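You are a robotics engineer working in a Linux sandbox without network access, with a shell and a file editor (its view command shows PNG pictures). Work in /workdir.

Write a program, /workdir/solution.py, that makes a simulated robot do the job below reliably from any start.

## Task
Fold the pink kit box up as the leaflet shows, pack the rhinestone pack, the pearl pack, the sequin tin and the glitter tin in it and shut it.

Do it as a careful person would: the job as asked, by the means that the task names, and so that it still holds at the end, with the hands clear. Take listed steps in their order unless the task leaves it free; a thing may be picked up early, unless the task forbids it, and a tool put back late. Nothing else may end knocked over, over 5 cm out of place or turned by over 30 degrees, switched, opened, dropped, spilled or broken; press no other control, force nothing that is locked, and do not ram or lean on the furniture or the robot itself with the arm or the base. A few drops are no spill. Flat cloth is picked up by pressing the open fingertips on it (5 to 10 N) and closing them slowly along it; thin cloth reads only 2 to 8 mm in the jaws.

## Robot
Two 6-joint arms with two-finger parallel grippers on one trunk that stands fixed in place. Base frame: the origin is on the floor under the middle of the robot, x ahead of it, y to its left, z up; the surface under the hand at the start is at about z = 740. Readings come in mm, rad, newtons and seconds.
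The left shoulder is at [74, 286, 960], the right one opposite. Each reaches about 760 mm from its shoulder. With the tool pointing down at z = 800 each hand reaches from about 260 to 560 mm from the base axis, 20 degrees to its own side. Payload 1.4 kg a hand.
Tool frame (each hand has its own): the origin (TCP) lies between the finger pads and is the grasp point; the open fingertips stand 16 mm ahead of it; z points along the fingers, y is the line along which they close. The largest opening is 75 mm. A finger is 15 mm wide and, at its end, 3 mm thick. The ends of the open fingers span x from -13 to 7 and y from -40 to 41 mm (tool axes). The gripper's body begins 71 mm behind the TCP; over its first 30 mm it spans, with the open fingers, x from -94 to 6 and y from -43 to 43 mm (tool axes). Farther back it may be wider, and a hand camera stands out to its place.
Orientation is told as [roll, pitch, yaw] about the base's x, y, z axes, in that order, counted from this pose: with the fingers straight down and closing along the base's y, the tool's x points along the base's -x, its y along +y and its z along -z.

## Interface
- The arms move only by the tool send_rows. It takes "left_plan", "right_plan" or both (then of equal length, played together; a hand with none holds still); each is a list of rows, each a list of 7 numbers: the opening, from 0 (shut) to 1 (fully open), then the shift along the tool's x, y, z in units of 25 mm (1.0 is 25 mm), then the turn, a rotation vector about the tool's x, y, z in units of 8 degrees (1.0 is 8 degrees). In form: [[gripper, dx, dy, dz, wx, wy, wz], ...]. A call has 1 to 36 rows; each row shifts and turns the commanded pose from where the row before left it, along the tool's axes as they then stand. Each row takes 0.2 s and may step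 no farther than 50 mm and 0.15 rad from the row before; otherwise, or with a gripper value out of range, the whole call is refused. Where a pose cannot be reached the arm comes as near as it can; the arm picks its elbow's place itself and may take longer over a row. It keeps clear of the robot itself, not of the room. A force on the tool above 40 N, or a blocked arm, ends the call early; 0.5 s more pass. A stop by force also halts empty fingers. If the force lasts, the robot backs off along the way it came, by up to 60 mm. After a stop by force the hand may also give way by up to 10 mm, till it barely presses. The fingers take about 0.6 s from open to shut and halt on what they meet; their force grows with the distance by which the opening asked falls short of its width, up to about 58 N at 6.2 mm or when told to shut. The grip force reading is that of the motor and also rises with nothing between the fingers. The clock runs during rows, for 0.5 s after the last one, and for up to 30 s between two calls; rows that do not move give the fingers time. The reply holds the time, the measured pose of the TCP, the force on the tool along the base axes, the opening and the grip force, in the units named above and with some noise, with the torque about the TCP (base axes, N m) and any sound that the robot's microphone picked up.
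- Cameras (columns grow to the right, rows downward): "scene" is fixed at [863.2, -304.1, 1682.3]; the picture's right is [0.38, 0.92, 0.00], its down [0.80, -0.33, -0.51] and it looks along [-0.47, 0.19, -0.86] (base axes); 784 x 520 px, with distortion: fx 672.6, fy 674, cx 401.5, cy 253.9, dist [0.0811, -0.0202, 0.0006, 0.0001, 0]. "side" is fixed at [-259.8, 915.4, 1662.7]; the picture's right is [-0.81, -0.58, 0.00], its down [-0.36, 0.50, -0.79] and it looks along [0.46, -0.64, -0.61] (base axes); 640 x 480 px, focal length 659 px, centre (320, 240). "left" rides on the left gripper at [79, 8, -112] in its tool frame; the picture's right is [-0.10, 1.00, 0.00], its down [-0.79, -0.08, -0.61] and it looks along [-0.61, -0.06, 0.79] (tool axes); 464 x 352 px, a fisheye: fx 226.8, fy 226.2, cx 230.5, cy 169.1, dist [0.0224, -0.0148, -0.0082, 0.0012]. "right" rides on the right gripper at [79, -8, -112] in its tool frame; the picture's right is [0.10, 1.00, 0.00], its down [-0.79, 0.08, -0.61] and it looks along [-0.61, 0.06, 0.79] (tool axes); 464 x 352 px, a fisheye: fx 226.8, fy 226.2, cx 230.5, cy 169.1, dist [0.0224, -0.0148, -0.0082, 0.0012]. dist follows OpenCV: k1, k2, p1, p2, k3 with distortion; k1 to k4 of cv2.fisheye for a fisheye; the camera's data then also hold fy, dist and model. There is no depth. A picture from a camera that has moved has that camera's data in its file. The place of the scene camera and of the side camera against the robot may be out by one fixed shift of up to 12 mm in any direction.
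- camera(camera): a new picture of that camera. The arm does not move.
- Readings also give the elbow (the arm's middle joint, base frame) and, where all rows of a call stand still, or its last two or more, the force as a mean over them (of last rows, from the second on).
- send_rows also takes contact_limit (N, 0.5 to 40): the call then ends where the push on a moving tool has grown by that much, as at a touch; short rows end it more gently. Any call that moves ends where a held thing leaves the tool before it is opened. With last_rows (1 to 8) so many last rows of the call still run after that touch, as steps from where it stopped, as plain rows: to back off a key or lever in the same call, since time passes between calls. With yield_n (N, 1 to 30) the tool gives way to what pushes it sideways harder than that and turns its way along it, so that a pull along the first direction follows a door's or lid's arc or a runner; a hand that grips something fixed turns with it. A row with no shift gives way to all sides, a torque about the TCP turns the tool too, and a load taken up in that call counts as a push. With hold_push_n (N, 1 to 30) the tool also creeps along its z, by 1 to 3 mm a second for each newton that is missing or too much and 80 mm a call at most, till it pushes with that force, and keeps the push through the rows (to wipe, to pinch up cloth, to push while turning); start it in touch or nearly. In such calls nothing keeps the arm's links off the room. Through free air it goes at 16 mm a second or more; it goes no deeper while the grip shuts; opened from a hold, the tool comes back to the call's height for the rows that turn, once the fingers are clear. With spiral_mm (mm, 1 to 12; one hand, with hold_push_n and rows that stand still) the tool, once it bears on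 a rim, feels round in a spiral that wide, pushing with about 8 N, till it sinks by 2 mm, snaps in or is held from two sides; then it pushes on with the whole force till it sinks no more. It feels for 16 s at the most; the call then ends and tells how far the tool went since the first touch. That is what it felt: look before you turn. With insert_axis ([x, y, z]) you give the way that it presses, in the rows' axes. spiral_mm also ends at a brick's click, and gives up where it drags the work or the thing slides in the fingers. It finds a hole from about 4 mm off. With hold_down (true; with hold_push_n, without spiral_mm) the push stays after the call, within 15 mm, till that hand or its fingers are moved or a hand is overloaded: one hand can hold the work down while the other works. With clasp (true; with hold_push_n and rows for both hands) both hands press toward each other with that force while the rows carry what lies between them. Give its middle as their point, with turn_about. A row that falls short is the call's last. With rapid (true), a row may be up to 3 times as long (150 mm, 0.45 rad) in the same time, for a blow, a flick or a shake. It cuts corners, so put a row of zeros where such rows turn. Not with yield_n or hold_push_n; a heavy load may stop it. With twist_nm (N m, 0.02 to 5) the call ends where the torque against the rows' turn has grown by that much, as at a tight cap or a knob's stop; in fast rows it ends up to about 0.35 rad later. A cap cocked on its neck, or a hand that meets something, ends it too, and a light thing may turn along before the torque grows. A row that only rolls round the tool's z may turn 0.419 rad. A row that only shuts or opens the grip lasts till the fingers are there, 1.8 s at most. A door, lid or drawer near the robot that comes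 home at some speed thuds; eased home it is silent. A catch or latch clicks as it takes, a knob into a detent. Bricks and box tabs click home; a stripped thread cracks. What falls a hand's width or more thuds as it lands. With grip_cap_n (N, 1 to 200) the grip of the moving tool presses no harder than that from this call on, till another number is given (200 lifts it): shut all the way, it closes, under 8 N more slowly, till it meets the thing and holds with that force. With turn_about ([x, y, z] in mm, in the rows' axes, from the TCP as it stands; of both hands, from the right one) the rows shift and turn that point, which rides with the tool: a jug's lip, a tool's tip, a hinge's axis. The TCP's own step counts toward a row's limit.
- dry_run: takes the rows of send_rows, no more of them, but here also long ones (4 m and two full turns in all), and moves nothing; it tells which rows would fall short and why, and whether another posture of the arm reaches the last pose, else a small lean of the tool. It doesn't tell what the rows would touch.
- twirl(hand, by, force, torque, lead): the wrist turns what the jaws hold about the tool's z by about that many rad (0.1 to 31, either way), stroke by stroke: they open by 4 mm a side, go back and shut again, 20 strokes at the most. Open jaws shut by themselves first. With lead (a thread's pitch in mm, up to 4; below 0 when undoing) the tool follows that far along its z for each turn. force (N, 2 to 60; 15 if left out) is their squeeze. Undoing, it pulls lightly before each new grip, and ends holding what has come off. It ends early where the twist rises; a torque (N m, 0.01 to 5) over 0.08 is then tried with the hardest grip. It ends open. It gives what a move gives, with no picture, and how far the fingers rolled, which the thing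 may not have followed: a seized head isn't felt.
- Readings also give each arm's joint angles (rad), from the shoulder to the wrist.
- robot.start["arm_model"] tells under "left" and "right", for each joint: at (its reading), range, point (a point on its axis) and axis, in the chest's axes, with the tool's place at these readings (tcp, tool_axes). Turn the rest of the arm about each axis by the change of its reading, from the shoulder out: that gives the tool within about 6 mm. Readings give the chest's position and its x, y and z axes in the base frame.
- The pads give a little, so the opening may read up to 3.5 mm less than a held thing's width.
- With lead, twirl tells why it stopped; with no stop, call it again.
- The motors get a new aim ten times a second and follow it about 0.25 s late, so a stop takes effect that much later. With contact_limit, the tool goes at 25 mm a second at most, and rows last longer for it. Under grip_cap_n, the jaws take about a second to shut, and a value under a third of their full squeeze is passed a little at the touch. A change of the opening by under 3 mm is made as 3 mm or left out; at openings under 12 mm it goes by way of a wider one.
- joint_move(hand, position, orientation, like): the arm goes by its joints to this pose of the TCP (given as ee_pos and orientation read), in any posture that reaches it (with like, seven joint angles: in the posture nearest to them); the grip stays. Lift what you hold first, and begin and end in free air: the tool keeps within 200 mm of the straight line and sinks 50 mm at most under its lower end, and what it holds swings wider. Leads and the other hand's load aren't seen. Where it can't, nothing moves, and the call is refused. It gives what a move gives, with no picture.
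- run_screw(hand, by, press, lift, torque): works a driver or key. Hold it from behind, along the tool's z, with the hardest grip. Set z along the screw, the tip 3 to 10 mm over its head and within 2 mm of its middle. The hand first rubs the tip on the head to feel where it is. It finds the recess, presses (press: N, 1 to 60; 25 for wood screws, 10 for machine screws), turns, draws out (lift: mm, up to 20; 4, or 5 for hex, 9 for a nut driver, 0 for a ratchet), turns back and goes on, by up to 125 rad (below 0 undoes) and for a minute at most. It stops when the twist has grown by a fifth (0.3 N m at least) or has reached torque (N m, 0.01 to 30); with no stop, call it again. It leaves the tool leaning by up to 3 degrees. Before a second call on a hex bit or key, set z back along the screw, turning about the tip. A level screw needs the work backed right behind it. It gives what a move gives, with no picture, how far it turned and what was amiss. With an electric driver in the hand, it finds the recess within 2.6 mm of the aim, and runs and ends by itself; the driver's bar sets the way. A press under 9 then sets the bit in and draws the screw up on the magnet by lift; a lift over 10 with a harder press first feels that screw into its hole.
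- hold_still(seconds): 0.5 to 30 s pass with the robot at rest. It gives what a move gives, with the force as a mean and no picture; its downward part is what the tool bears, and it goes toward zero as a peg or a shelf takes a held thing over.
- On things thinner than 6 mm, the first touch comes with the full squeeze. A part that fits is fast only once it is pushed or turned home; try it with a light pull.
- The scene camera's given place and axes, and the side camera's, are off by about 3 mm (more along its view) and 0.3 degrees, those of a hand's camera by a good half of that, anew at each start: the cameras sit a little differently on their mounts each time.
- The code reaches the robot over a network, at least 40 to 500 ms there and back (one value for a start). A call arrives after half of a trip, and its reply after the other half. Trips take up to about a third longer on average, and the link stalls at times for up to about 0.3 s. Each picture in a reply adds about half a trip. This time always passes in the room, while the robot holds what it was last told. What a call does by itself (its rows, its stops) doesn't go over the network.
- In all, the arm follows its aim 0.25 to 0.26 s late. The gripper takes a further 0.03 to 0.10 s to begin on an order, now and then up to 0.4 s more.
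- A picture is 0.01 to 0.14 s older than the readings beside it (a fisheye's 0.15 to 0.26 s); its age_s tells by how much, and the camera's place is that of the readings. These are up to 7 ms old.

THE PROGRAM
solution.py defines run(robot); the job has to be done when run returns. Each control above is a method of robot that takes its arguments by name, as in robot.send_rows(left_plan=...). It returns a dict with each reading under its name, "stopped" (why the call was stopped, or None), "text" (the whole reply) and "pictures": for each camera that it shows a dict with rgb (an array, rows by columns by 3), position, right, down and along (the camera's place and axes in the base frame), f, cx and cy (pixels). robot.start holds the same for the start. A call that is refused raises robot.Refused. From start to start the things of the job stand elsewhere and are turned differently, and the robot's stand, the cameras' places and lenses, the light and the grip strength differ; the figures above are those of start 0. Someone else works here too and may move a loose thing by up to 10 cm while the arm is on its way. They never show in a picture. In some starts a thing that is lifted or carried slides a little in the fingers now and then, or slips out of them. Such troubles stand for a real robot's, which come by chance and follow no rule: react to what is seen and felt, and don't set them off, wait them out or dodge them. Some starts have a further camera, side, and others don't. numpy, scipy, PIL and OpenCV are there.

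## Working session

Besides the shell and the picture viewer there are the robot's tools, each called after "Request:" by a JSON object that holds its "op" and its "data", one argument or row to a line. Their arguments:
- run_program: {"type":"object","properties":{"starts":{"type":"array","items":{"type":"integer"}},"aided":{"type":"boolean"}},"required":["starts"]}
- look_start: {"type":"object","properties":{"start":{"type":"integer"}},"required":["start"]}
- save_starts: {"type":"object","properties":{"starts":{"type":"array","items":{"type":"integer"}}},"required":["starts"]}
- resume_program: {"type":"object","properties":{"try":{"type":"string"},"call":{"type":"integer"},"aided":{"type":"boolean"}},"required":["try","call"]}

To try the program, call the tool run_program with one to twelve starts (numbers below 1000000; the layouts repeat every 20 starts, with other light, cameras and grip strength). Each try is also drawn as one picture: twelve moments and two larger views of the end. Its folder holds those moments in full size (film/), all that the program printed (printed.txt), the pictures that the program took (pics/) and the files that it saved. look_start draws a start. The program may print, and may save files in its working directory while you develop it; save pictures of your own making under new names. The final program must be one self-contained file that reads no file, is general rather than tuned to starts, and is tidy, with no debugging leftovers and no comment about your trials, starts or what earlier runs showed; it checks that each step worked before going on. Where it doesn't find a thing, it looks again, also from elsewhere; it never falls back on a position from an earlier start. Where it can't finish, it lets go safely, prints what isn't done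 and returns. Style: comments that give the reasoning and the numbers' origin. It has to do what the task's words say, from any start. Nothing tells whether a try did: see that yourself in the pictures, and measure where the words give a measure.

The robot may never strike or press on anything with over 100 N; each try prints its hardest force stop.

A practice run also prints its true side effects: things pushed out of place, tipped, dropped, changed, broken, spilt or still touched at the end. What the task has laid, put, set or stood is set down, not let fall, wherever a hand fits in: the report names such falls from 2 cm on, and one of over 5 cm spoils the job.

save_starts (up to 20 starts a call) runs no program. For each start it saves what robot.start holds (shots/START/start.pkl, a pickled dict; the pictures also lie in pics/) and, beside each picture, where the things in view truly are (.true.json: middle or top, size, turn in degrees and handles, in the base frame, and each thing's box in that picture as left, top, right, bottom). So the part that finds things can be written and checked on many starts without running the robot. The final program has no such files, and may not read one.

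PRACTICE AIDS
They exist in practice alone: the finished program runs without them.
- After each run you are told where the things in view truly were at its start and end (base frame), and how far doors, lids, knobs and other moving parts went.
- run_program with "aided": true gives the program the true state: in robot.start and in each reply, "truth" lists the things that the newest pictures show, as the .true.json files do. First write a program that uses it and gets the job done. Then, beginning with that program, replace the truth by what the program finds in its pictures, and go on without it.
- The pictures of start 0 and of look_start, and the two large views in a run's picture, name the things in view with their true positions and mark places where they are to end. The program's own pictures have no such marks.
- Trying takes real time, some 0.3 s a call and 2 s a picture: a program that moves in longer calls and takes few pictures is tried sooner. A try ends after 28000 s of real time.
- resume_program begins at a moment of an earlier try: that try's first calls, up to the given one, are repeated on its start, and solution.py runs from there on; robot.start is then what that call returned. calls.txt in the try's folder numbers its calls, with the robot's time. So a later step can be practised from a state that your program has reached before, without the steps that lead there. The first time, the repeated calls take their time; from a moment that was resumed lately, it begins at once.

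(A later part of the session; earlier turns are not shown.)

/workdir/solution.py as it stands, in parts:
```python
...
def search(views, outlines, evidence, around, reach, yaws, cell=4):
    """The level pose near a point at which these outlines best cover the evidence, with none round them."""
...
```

```bash
cd /workdir; python v92.py 093; cat src/11*.py | sed -n 1,260p; cat tab.py
```

```text
# ---------------------------------------------------------------- the ears and the front wall

EARS = ["left back ear", "right back ear", "left front ear", "right front ear"]
FRONT = ["front wall", "wall top", "inner wall"]
LOCKED = dict(zip(FRONT, (89.5, 80.5, 98.5)))
FRONT_STATES = [LOCKED] + [dict(zip(FRONT, (wall, *rest))) for wall in np.arange(0, 91, 3.0)
                           for rest in ((1, 1), (10, 4), (20, 6), (35, 10), (50, 12), (45, 35), (35, 70), (50, 60))]
# The shut fingers' outline, up to the height of a wall, in tool axes.
FINGERS = np.array([[x, s * (3 + 0.25 * (16 - z)), z]
                    for x_low, z in ((-10, 16), (-13, 10), (-16, 4), (-20, -3), (-25, -9), (-30, -15), (-36, -21))
                    for x in (5, x_low) for s in (1, -1)])


def leans(arm, point, turns, tilts):
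    """Tool axes for working at this point, with the turn and the lean of each."""
    turn, toward, by = grid(turns, np.arange(-90, 91, 30), tilts)
    k, azimuth = (by > 0) | (toward == 0), heading(point - arm.foot)
    return lean(azimuth + 180 + turn[k], azimuth + toward[k], by[k]), turn[k], by[k]


def standing(R, points):
    """The poses in which the shut fingertips, with these axes, stand on these points."""
    corners = np.array([[x, y, 16] for x in (-10, 5) for y in (-3, 3)]) @ np.swapaxes(R, 1, 2)
    weight = np.exp(2 * (corners[..., 2:].min(1, keepdims=True) - corners[..., 2:]))  # the lowest corners count
    return pose(R, points - (corners * weight).sum(1) / weight.sum(1))


def pins(rig, arm, boxes):
    """Ways to pin the blank to the board with the shut fingertips, on the parts that still lie flat."""
    points = app(boxes[0].T, [(u, s * v, 1.5) for s in (1, -1) for u, v in ((0, 175), (-55, 175), (55, 175), (0, 115), (0, 60))])
    points = points[inside(rig.board, points) > 10]
    R, turn, by = leans(arm, boxes[0].T[:3, 3], np.arange(-90, 91, 30), [0, 12, 24, 36, 48])
    i, j = grid(np.arange(len(R)), np.arange(len(points)))
    G = np.stack([standing(R[i], points[j] + z * Z) for z in (60, 8, 0)], 1)
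    return rig.ways(arm, G, (0.15 * by + (by / 20) ** 2 + 0.01 * abs(turn))[i], 0, boxes, [], push=16)


def ear_poses(F, R, follow, angles):
    """The shut fingers against an ear's outer face, 44 mm from its crease F, leaned by follow to point at that face.

    Also how far the fingers overhang their tips. Pushed high up, the side would give way inward and jam the ear on the floor."""
    poses, overhang = [], 0
    for angle in angles:
        along, across = (F[:3, ::2] @ polar(1, angle + more) for more in (0, 90))
        axes = rot(np.cross(across, Z), follow) @ R
        outline = (FINGERS - TIP) @ np.swapaxes(axes, 1, 2)
        tip = F[:3, 3] + 44 * along
        height = np.interp(angle, [0, 55, 90, 130], [8, 22, 22, 11])  # a finger that does not rise drags the ear down
        tip = tip + Z * (LEVEL + height - tip[2] - outline[..., 2].min(1, keepdims=True))
        low = outline[..., 2] - outline[..., 2].min(1, keepdims=True) < 56 - height  # the part that is below the ear's upper edge
        ahead = np.where(low, (tip[:, None] + outline - F[:3, 3]) @ across, -99).max(1)
        poses.append(pose(axes, tip - np.outer(ahead + 1.5, unit(across * [1, 1, 0])) - axes @ TIP))
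        ahead = outline @ unit(across * [1, 1, 0])
        overhang += max(0, math.cos(math.radians(angle))) * short(ahead[:, :4].max(1), ahead[:, -4:].max(1) + 5)
    return np.stack(poses, 1), overhang / 4


def plan_ear(rig, box, name, peak):
    F, pairs = box.crease(name), []
    for arm in rig.arms:
        R, turn, by = leans(arm, F[:3, 3], np.arange(-105, 106, 21), [0, 12, 24, 36])
        i, follow = grid(np.arange(len(R)), [0, 11, 22])
        G, overhang = ear_poses(F, R[i], follow, np.linspace(box.angles[name] - 17, peak, 12))
        G = np.concatenate([shift(58 * Z) @ G[:, :1], G], 1)
        cost = 1.5 * overhang + 0.2 * by[i] + 0.01 * abs(turn[i]) + 500 * short(arm.ik(shift(62 * Z) @ G[:, 6])[1], 0.08)
        if pushers := rig.ways(arm, G, cost, 0, [box, box.folded({PANELS[name][0]: 90})], [overhang, follow], but=[name]):
            pairs += rig.pairs(pushers, pins(rig, rig.other(arm), [box, box.folded({name: 90})]))
    return best(pairs, f"fold the {name}")


def fold_ear(rig, name):
    """An ear that stays under 87 degrees stands in the way of its wall, so it is bent nearly flat against its side."""
    side, bends = PANELS[name][0], 0
    for tried in tries(9, f"the {name} does not stay in"):
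        with rig.recovering():
            if tried:
                F = rig.box.crease(name)
                rig.look([rig.peer(app(F, [0, 0, 20]), 220 * Z + 60 * F[:3, 0])], any_angle(side, 50, 96), any_angle(name, -20))
                if rig.box.angles[name] >= 89 - 2 * bends:
                    return
            way = bring(rig, lambda box: plan_ear(rig, box, name, 162 + 3 * bends), good=32)
            arm, holder = way.arm, way.holder.arm
            rig.park(arm)
            rig.travel(holder, way.holder.poses[0], 0)
            holder.to(way.holder.poses[1], 15).to(way.holder.poses[2], 4, -3 * Z).to(push=-16 * Z)
            rig.play()
            rig.travel(arm, way.poses[0], 0)
            arm.to(way.poses[1], 12).to()
            for i, force in enumerate(np.linspace(1.6, 0.4, 11), 2):  # what the crease takes
                arm.to(way.poses[i], 6, force * unit((app(way.poses[i], TIP) - app(way.poses[i - 1], TIP)) * [1, 1, 0]))
                if i == 6:
                    rig.play()
                    if np.linalg.norm(arm.lag()) > 20:  # it has caught on the floor; from a fresh start it gets by
                        break
            else:
                rig.play()
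                rig.wait(8)
                rig.box, bends = rig.box.folded({name: 92}), bends + 1
            for G in way.poses[i - 1:min(5, i - 4):-1]:
                arm.to(G, 12, 0 * Z)
            arm.toward(shift(62 * Z) @ arm.goal, 15)
            rig.play()
            rig.release(holder, 0, 60)


def fold_ears(rig):
    with rig.recovering():  # the ears met the flat walls as the sides were bent over, and may now point outward
        rig.look([rig.peer(rig.box.T[:3, 3], 290 * Z)], *[any_angle(name, -20, 10) for name in EARS])
    for name in EARS:
        fold_ear(rig, name)


def look_at_front(rig):
    """From above the tray, both the outline of the front and the face of its inner wall show."""
    offset = rig.box.T[:3, :3] @ [-60, 50, 260]
    rig.look([rig.peer(app(rig.box.T, [0, -90, 20]), offset)], FRONT_STATES, *[any_angle(name, 50, 96) for name in SIDES])


def along_crease(rig, arm, box, name, path, width, but, **more):
    """Ways to take the inner fingertip across the middle of a crease. Each step of the path: x, z, tilt, opening."""
    flip, roll = grid([1, -1], ROLLS[:5])
    G = np.stack([jaws_at(box.crease(name), 0, flip, roll, tilt, opening, x, z) for x, z, tilt, opening in path], 1)
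    return rig.ways(arm, G, 0.4 * abs(roll), width, [box], [flip, roll], but=but, **more)


def plan_raise(rig, box):
    """One hand tips the blank up by a side, about the lid's end, so that a finger of the other gets under the front."""
    sweep = [(135, 75, -50, 0), (135, 26, -50, 0), (95, 26, -50, 0), (55, 32, -50, 0), (22, 42, -45, 0), (-4, 46, -38, 0)]
    pairs = []
    for arm in rig.arms:
        holders = []
        for name in SIDES:
            angle = min(box.angles[name], 75)
            then = [(rolled(box.T, 349, -7), angle), (np.eye(4), angle), (np.eye(4), 92)]
            holders += side_grips(rig, rig.other(arm), box, name, then, [45, 30, 0])
        workers = along_crease(rig, arm, box, "front wall", sweep, 0, FRONT + EARS[2:])
        pairs += rig.pairs(workers, sorted(holders, key=lambda way: way.score))
    return best(pairs, "raise the front wall")


def raise_front(rig):
    for tried in tries(5, "the front wall does not stay up"):
        with rig.recovering():
            if tried:
                look_at_front(rig)
                if rig.box.angles["front wall"] > 44 - 4 * tried:
                    return
            way = bring(rig, lambda box: plan_raise(rig, box), good=25)
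            arm, holder, sweep, hold = way.arm, way.holder.arm, way.poses, way.holder.poses
            inward = rig.box.T[:3, 1]
            rig.park(arm)
            rig.grip(way.holder)
            holder.to(hold[2], 8)
            rig.play()
            rig.travel(arm, sweep[0], 0)
            arm.to(sweep[1], 12).to(sweep[2], 8)
            rig.play()
            holder.to(hold[3], 6).to(push=-14 * Z - 1.5 * inward)
            rig.play()
            arm.to(sweep[3], 7, 1.5 * inward).to(sweep[4], 8, 2.5 * inward)
            rig.play()
            holder.to(hold[4], 5)
            arm.to(shift(np.clip(holder.lag() @ inward, 0, 15) * inward) @ sweep[5], 6)  # the blank gives way a little
            rig.play()
            rig.wait(6)
            rig.box = rig.box.folded(dict(zip(FRONT, (52, 8, 2))) | {way.holder.choice[0]: 80})
            arm.to(sweep[4], 8, 0 * Z).to(sweep[3], 8).to(sweep[2], 12).to(sweep[0], 15)
            rig.play()
            rig.release(holder, way.holder.width)


# The inner fingertip's way over the front wall and down its inner side, which takes the inner wall along:
# x and z from the crease, tilt, opening, then the push inward and down.
ROLL_OVER = [(-25, 72, -15, 65, 2, 2), (-34, 56, -10, 65, 2, 4), (-32, 42, -5, 55, 1, 6),
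             (-29, 30, 0, 36, 0, 7), (-26, 12, 0, 30, 0, 7), (-16, 6, 0, 19, 0, 4)]


def roll_path(box):
    """The steps that bring the front wall upright and the inner fingertip on to the inner wall, and the steps from there."""
    wall, top, inner = (box.angles[name] for name in FRONT)

    def on_inner_wall(distance):
        """With the front wall upright. A wall that already hangs down is passed over."""
        return polar(53, 90) + polar(7, 90 + top) + polar(distance, 90 + min(top + inner, 110))

    if top + inner < 75:  # the shut fingers push the whole front up by the inner wall
        p = on_inner_wall(20)
        radius, end = np.linalg.norm(p), max(96, heading(p) + 2)
        angles = np.linspace(min(wall, 70) - 14 + end - 96, end, 5)
        entry = [(*polar(130, angles[0] + 8), -50, 0)] + [(*polar(radius, a), np.clip(a - 92, -54, -22), 0) for a in angles]
        x, z = polar(radius, end)
        return entry, [(x, z, -22, 65, 1, 0)] + [step for step in ROLL_OVER if step[1] < z - 5]
    # A front that is curled already fits between the open jaws. The outer fingertip then keeps its wall upright.
    x = polar(53, wall)[0] - 61
    steps = [(-72, 42, 0, 75, 5, 0)]
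    for p in (on_inner_wall(68) + [0, 24], on_inner_wall(45) + [0, 14], on_inner_wall(30) + [0, 6]):
        steps.append((*p, heading([3, 45] - p), min(75, np.linalg.norm([3, 45] - p)), 5, 0))
    return [(x, 120, 0, 75), (x, 36, 0, 75)], steps + ROLL_OVER[3:]


def plan_roll(rig, box, side):
    entry, steps = roll_path(box)
    path, pairs = entry + [step[:4] for step in steps] + [(-3.5, 85, 0, 35)], []
    for arm in rig.arms:
        workers = along_crease(rig, arm, box, "front wall", path, 45, FRONT + EARS[2:] + ["base"], push=10)
        pairs += rig.pairs(workers, side_grips(rig, rig.other(arm), box, side, [(np.eye(4), 89)], [45, 30, 0]))
    return best(pairs, "roll the inner wall over")


def straighten(rig, name):
    """Bending an ear pushes its side out. Pushed upright, the side comes back to the best angle that it has had."""
    def plan(box):
        ways = [way for arm in rig.arms for way in side_grips(rig, arm, box, name, [(np.eye(4), 93)], [0, 30, -30])]
        return best(ways, f"grip the {name}")

    way = bring(rig, plan)
    rig.park(rig.other(way.arm))
    rig.grip(way)
    way.arm.to(way.poses[2], 5).to(push=-12 * Z)
    rig.play()
    rig.wait(4)
    rig.box = rig.box.folded({name: rig.rests[name]})
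    rig.release(way.arm, way.width)


class Roll:
    """One hand rolls the inner wall over the ears and takes its tabs into the slots, while the other holds a side upright."""

    def __init__(self, rig, side):
        self.rig, self.way = rig, bring(rig, lambda box: plan_roll(rig, box, side))
        self.arm, self.holder, self.F = self.way.arm, self.way.holder, rig.box.crease("front wall")

    def hold(self):
        """A stop of either arm also ends the holder's push."""
        if not self.holder.arm.push.any():
            self.holder.arm.to(self.holder.poses[2], 5).to(push=-12 * Z)
            with contextlib.suppress(Stopped):  # its grip alone will then do
                self.rig.play()

    def move(self, x, z, tilt, width, inward=0, down=0, step=6, rows=1, **options):
        """Goes on after a stop: the robot reports one when the inner wall snaps round, or when it may push no harder."""
        self.hold()
        G = jaws_at(self.F, 0, *self.way.choice, tilt, width, x, z)
        down = min(down, 20 * LEAD / self.arm.lead(self.arm.ik(G)[0], -20 * Z))
        self.arm.to(G, step, -inward * self.F[:3, 0] - down * Z, width, rows)
        with contextlib.suppress(Stopped):
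            self.rig.play(**options)

    def over(self):
        rig, arm, more = self.rig, self.arm, 0
        entry, steps = roll_path(rig.box)
        rig.park(arm)
        rig.grip(self.holder)
        self.hold()
        rig.travel(arm, self.way.poses[0], entry[0][3])
        for G, step in zip(self.way.poses[1:], entry[1:]):
            arm.to(G, 8, grip=step[3])
        for x, z, tilt, width, inward, down in steps:
            self.move(x, z, tilt, width, inward, down + more, rows=4)
            while arm.lag()[2] > 6 and down + more < 20:
def tab(rig, *what, arm=None):
    rig.view('scene'); a = true_angles(); fresh = true_angles(Log.calls)
    f, w, i = (a.get(n, 0) for n in FRONT); p = polar(53, f) + polar(7, f + w) + polar(53.5, f + w + i); s = ''
    if arm:
        F = Box(Log.off @ true_T()).crease('front wall'); t = app(inv(F) @ arm.pose, np.array([[-2.5, arm.width / 2, 16], [-2.5, -arm.width / 2, 16]])); t = t[t[:, 0].argmin()]
        s = f'tip({t[0]:.0f},{t[2]:.0f}) w{arm.width:.1f} g{arm.squeeze:.0f}'
    say(*what, f'{f:.1f} {w:.1f} {i:.1f}{"" if "inner wall" in fresh else "?"} tab({p[0]:.1f},{p[1]:.1f})', s, 'S', *[f'{a.get(n, 0):.0f}' for n in SIDES + EARS[2:]])
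```

View /workdir/v92a.png

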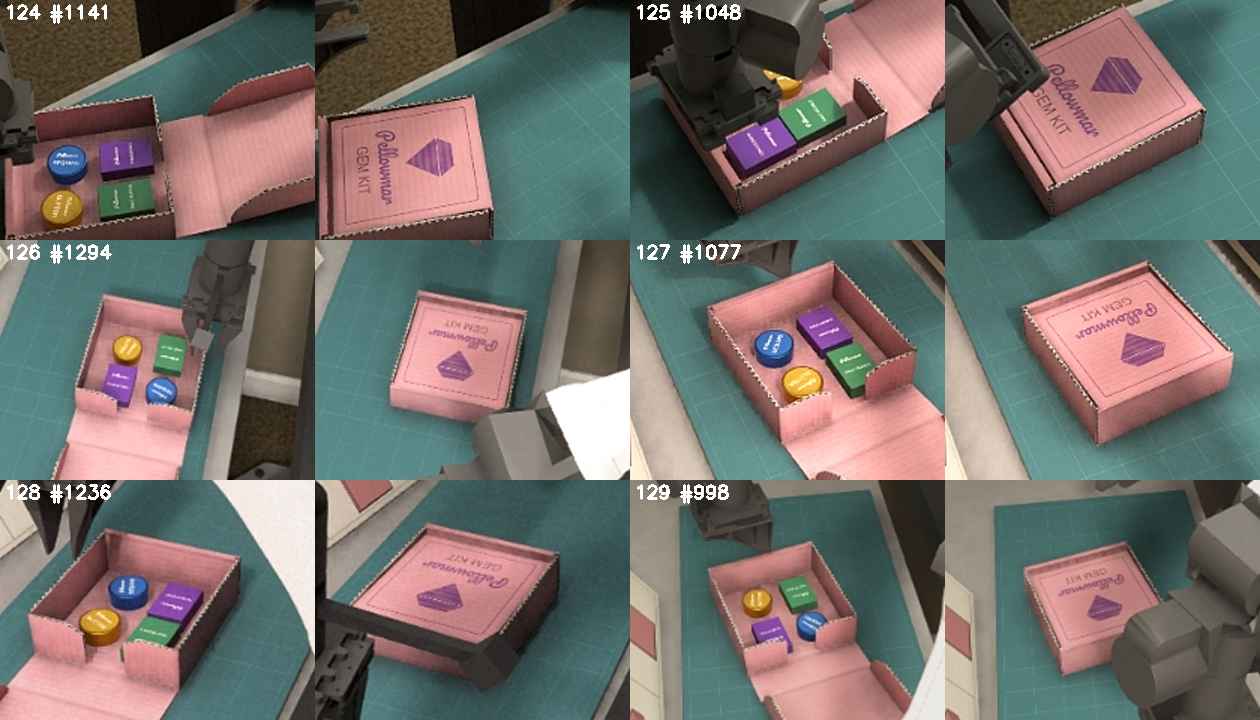

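View /workdir/v92b.png

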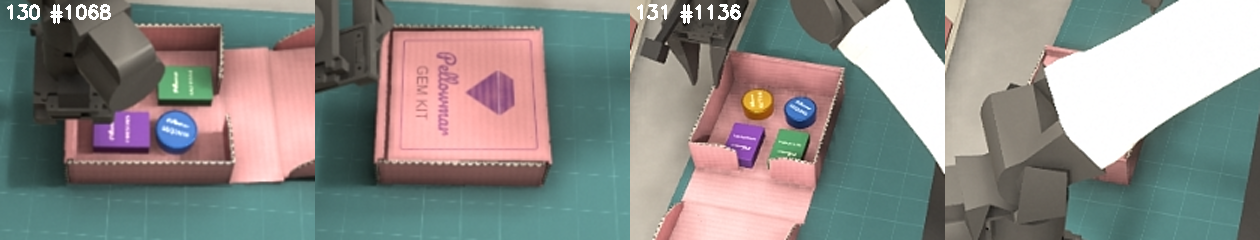

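```bash
cd /workdir && sed -n 260,340p src/11*.py; grep -n "click" solution.py; python - <<'EOF'
import cv2,glob,re,numpy as np
num=lambda f:int(re.search(r'(\d+)_[a-z]+\.png',f).group(1))
t=[]
for s,n in ((125,1048),(130,1068),(131,1136),(131,9999)):
    fs=[f for f in sorted(glob.glob(f'runs/093_start{s}/pics/*.png'),key=num) if num(f)<=n and ('left' in f or 'right' in f)]
    im=cv2.imread(fs[-1]); im=cv2.resize(im,None,fx=1.38,fy=1.38,interpolation=cv2.INTER_CUBIC); cv2.putText(im,f'{s} {fs[-1].split("/")[-1]}',(4,22),0,0.6,(255,255,255),2); t.append(im)
cv2.imwrite('v93d.png',np.vstack([np.hstack(t[:2]),np.hstack(t[2:])]))
import math
P=lambda r,a:np.array([r*math.cos(math.radians(a)),r*math.sin(math.radians(a))])
for f,w,i in ((89.6,76.9,102.1),(89.6,79,100.1),(89.5,80.5,98.6),(89.5,84.4,94.8)):
    print(w,(P(53,f)+P(7,f+w)+P(53.5,f+w+i)).round(2))
EOF
grep -h -i "click" runs/093_start131/calls.txt | head
```

```text
            while arm.lag()[2] > 6 and down + more < 20:
                more += 3
                self.move(x, z, tilt, width, inward, down + more)
        self.move(-3.5, 6, 0, 0, 0, 3, step=3, rows=3)
        rig.wait(2)
        rig.box = rig.box.folded(LOCKED | dict.fromkeys(SIDES + EARS[2:], 89))

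    def seat(self):
        """The tabs stand just above their slots. A light grip that slides down both walls takes them in, each with a click.

        The jaws often squeeze harder than they are told, and then the pads do not slide; so it may take several strokes."""
        rig, arm = self.rig, self.arm
        for _ in range(6):
            if rig.clicks >= 2 or arm.width > 20:
                break
            arm.to(grip=14)
            for z in (26, 38):
                self.move(-10.5, z, 0, 14)
            self.move(-3.5, 38, 0, 0, grip_cap_n=12)
            self.move(-3.5, 22, 0, 0, 0, min(26, 5 + 1.2 * arm.squeeze), step=3)  # two pads at friction 0.6
            rig.wait(1)
            arm.to(push=0 * Z)
        rig.release(arm, min(75, arm.width + 21), 70)
        for x in (-9, -6, -12):  # tabs that are part of the way in hold the wall up, and a press on its top takes them home
            if rig.clicks < 2:
                self.move(x, 75, 0, 0)
                self.move(x, 54, 0, 0, 0, 3, step=3)
                self.move(x, 54, 0, 0, 0, 14)
                rig.wait(2)
                rig.release(arm, 0, 30)
        rig.release(self.holder.arm, self.holder.width)


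def lock_front(rig):
    """Unlocked, the front wall springs back by 30 degrees or more, unless friction keeps it up; so the clicks count too."""
    sides = sorted(SIDES, key=rig.rests.get)  # the one that keeps the worse angle by itself is held first
    for tried in tries(6, "the front wall does not lock"):
        with rig.recovering():
            if tried:
                look_at_front(rig)
                wall, top, inner = (rig.box.angles[name] for name in FRONT)
                if wall < 78:
                    rig.clicks = 0
                elif rig.clicks >= 2 or tried > 3 and top + inner > 150:
                    rig.box = rig.box.folded(LOCKED | dict.fromkeys(SIDES + EARS[2:], 89.5))
                    return
            if rig.box.angles["front wall"] < 28:
                raise_front(rig)
            held, free = sides[::-1] if tried % 2 else sides
            if rig.box.angles[free] < rig.rests[free] - 1.5:
                straighten(rig, free)
            roll = Roll(rig, held)
            roll.over()
            roll.seat()


937:        self.clicks = 0
950:        self.clicks += str(reply.get("heard")).count("click")
1850:        """The tabs stand just above their slots. A light grip that slides down both walls takes them in, each with a click.
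1855:            if rig.clicks >= 2 or arm.width > 20:
1866:            if rig.clicks < 2:
1876:    """Unlocked, the front wall springs back by 30 degrees or more, unless friction keeps it up; so the clicks count too."""
1884:                    rig.clicks = 0
1885:                elif rig.clicks >= 2 or tried > 3 and top + inner > 150:
76.9 [-7.74  1.15]
79 [-7.71  0.9 ]
80.5 [-7.74  0.73]
84.4 [-7.71  0.26]
```

View /workdir/v93d.png

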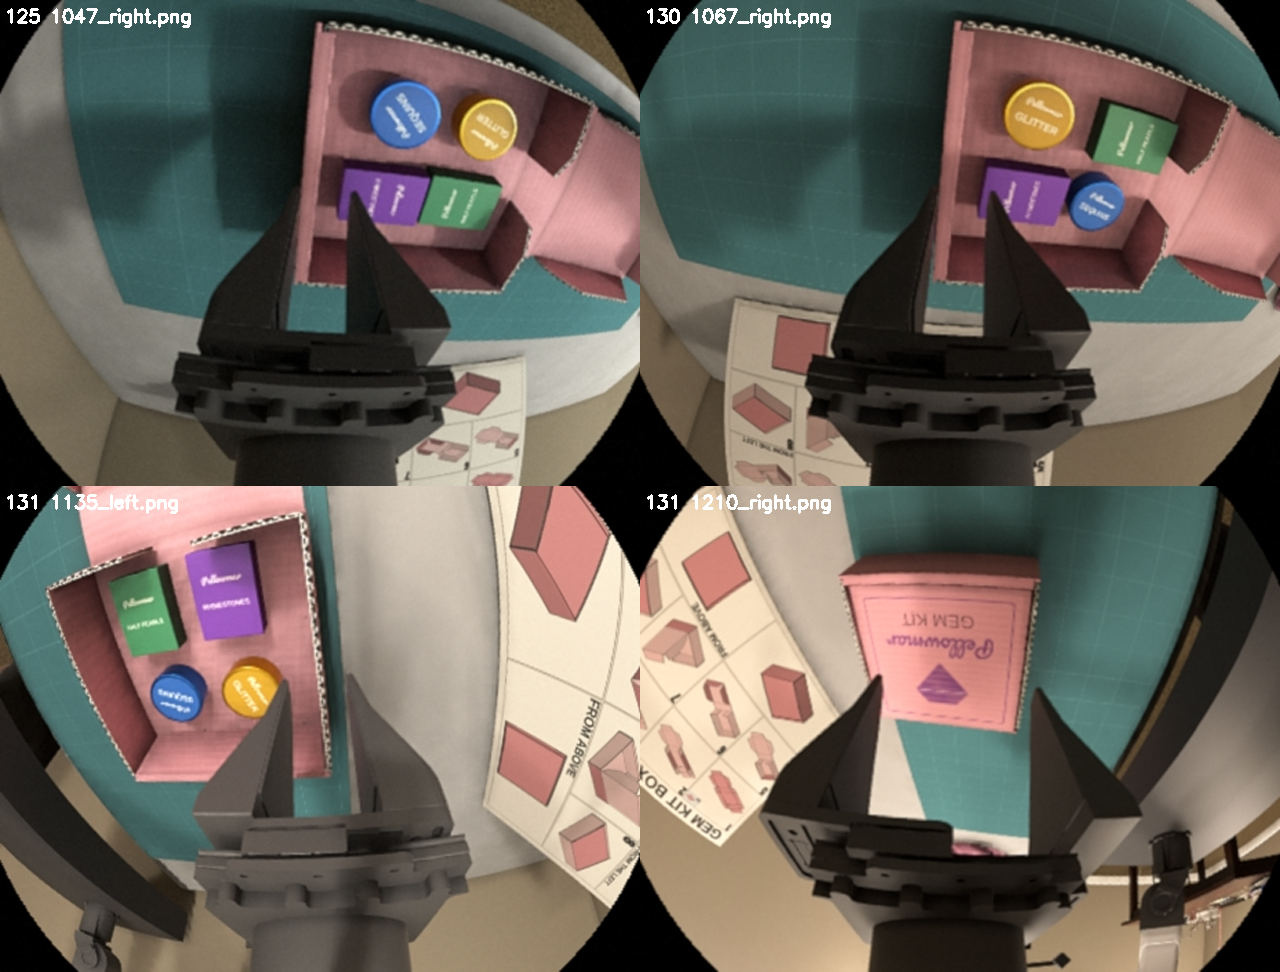

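```bash
cd /workdir && python - <<'EOF'
import cv2,glob,re,numpy as np
num=lambda f:int(re.search(r'(\d+)_[a-z]+\.png',f).group(1))
fs=[f for f in sorted(glob.glob('runs/093_start131/pics/*.png'),key=num) if ('left' in f or 'right' in f)]
print(len(fs),[num(f) for f in fs])
fs=[f for f in fs if 480<num(f)<1140]
t=[]
for f in fs:
    im=cv2.resize(cv2.imread(f),(186,141),interpolation=cv2.INTER_AREA); cv2.putText(im,f.split('/')[-1][:-4],(2,13),0,0.45,(0,255,255),1); t.append(im)
while len(t)%8: t.append(np.zeros_like(t[0]))
cv2.imwrite('v93e.png',np.vstack([np.hstack(t[i:i+8]) for i in range(0,len(t),8)]))
EOF
```

```text
125 [0, 0, 14, 21, 28, 35, 42, 49, 56, 63, 70, 77, 84, 94, 101, 108, 114, 120, 127, 133, 139, 146, 152, 158, 166, 181, 184, 205, 208, 233, 236, 258, 261, 273, 276, 287, 290, 302, 305, 317, 320, 334, 340, 343, 358, 362, 379, 382, 404, 407, 428, 431, 456, 459, 469, 472, 483, 486, 493, 515, 529, 550, 564, 582, 596, 614, 637, 691, 698, 701, 715, 718, 737, 740, 764, 767, 778, 781, 796, 799, 815, 818, 834, 837, 855, 858, 868, 871, 881, 884, 894, 897, 903, 906, 921, 924, 938, 941, 957, 960, 978, 981, 992, 995, 1005, 1008, 1018, 1031, 1039, 1046, 1056, 1071, 1078, 1088, 1095, 1102, 1112, 1119, 1135, 1149, 1158, 1166, 1180, 1193, 1210]
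```

View /workdir/v93e.png

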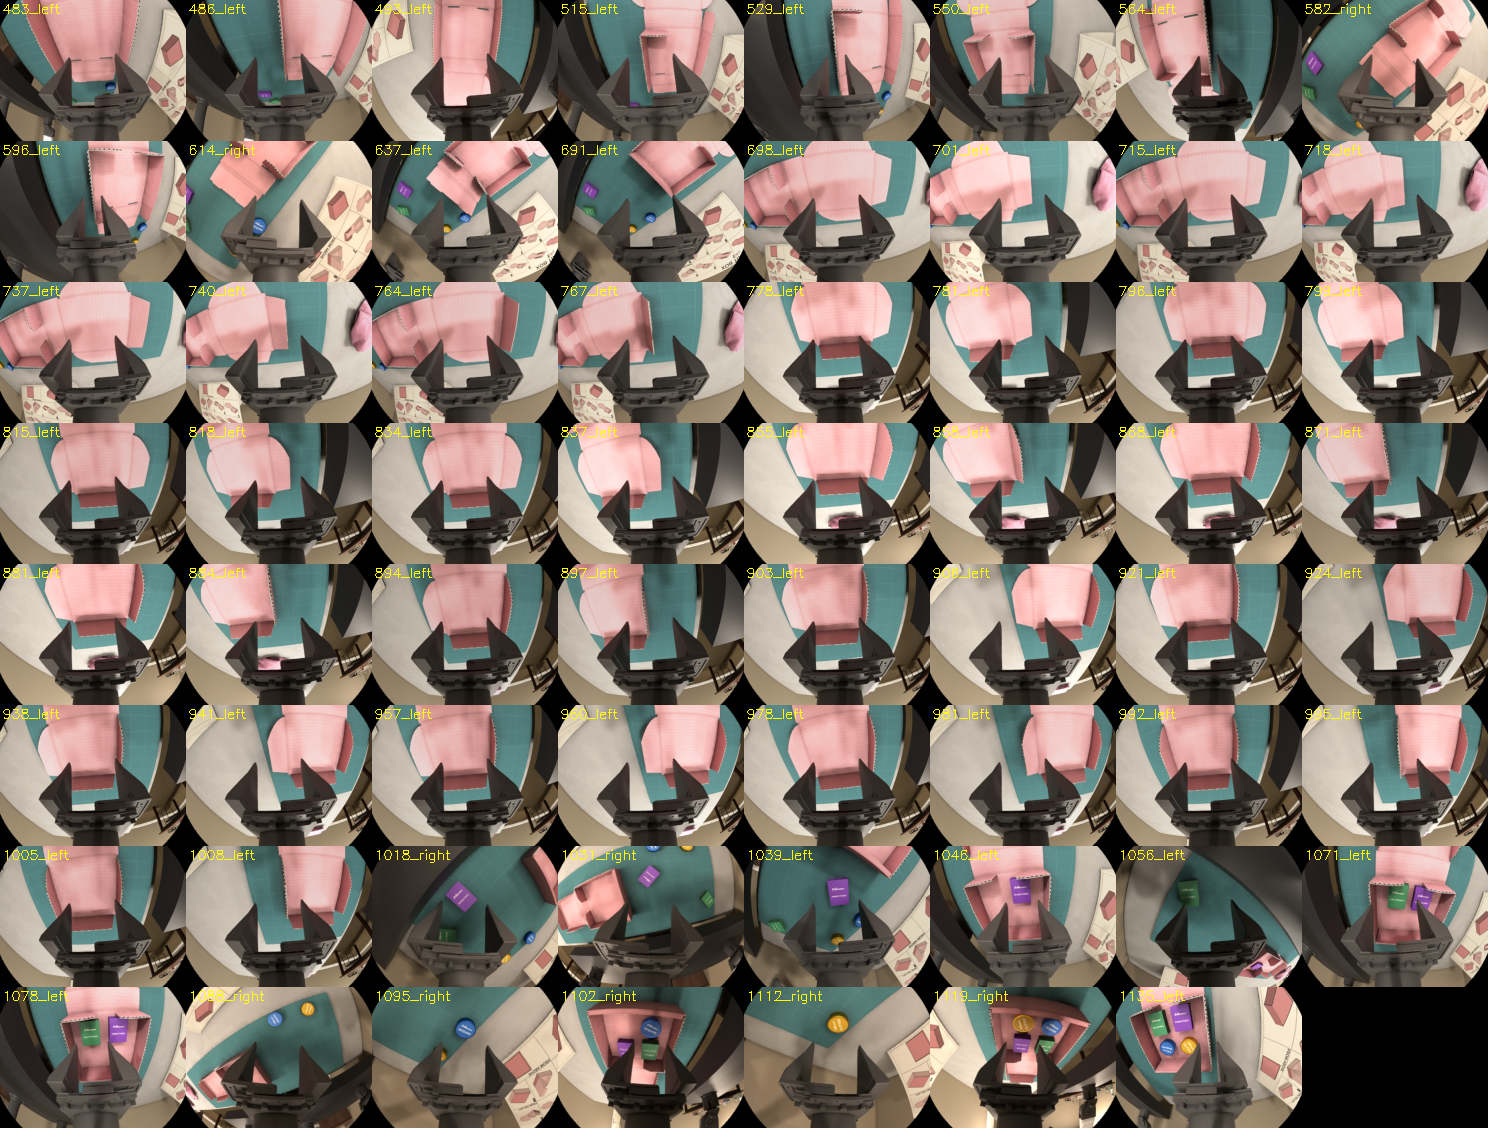

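```bash
cd /workdir; md5sum solution.py runs/093_start131/solution.py; cat runs/09[23]_start*/printed.txt | grep -v '^Done' | sed -E 's/row [0-9]+ \((left|right) hand\)//; s/\[.*\]//' | cut -c1-75 | sort | uniq -c; grep -l "shutting the lid" runs/09[23]_start*/printed.txt | wc -l
```

```text
c9127a6e835629d892016f6a4085080b  solution.py
c9127a6e835629d892016f6a4085080b  runs/093_start131/solution.py
      2 letting go: no arm can pinch the left side
      2 letting go: stopped in : the force on the tool passed its limit at 40 N (th
     11 letting go: stopped in : the held thing left the tool; the commanded pose i
      1 letting go: the glitter tin was missed
      8 letting go: the left arm does not reach 
      2 letting go: the pearl pack was missed
20
```

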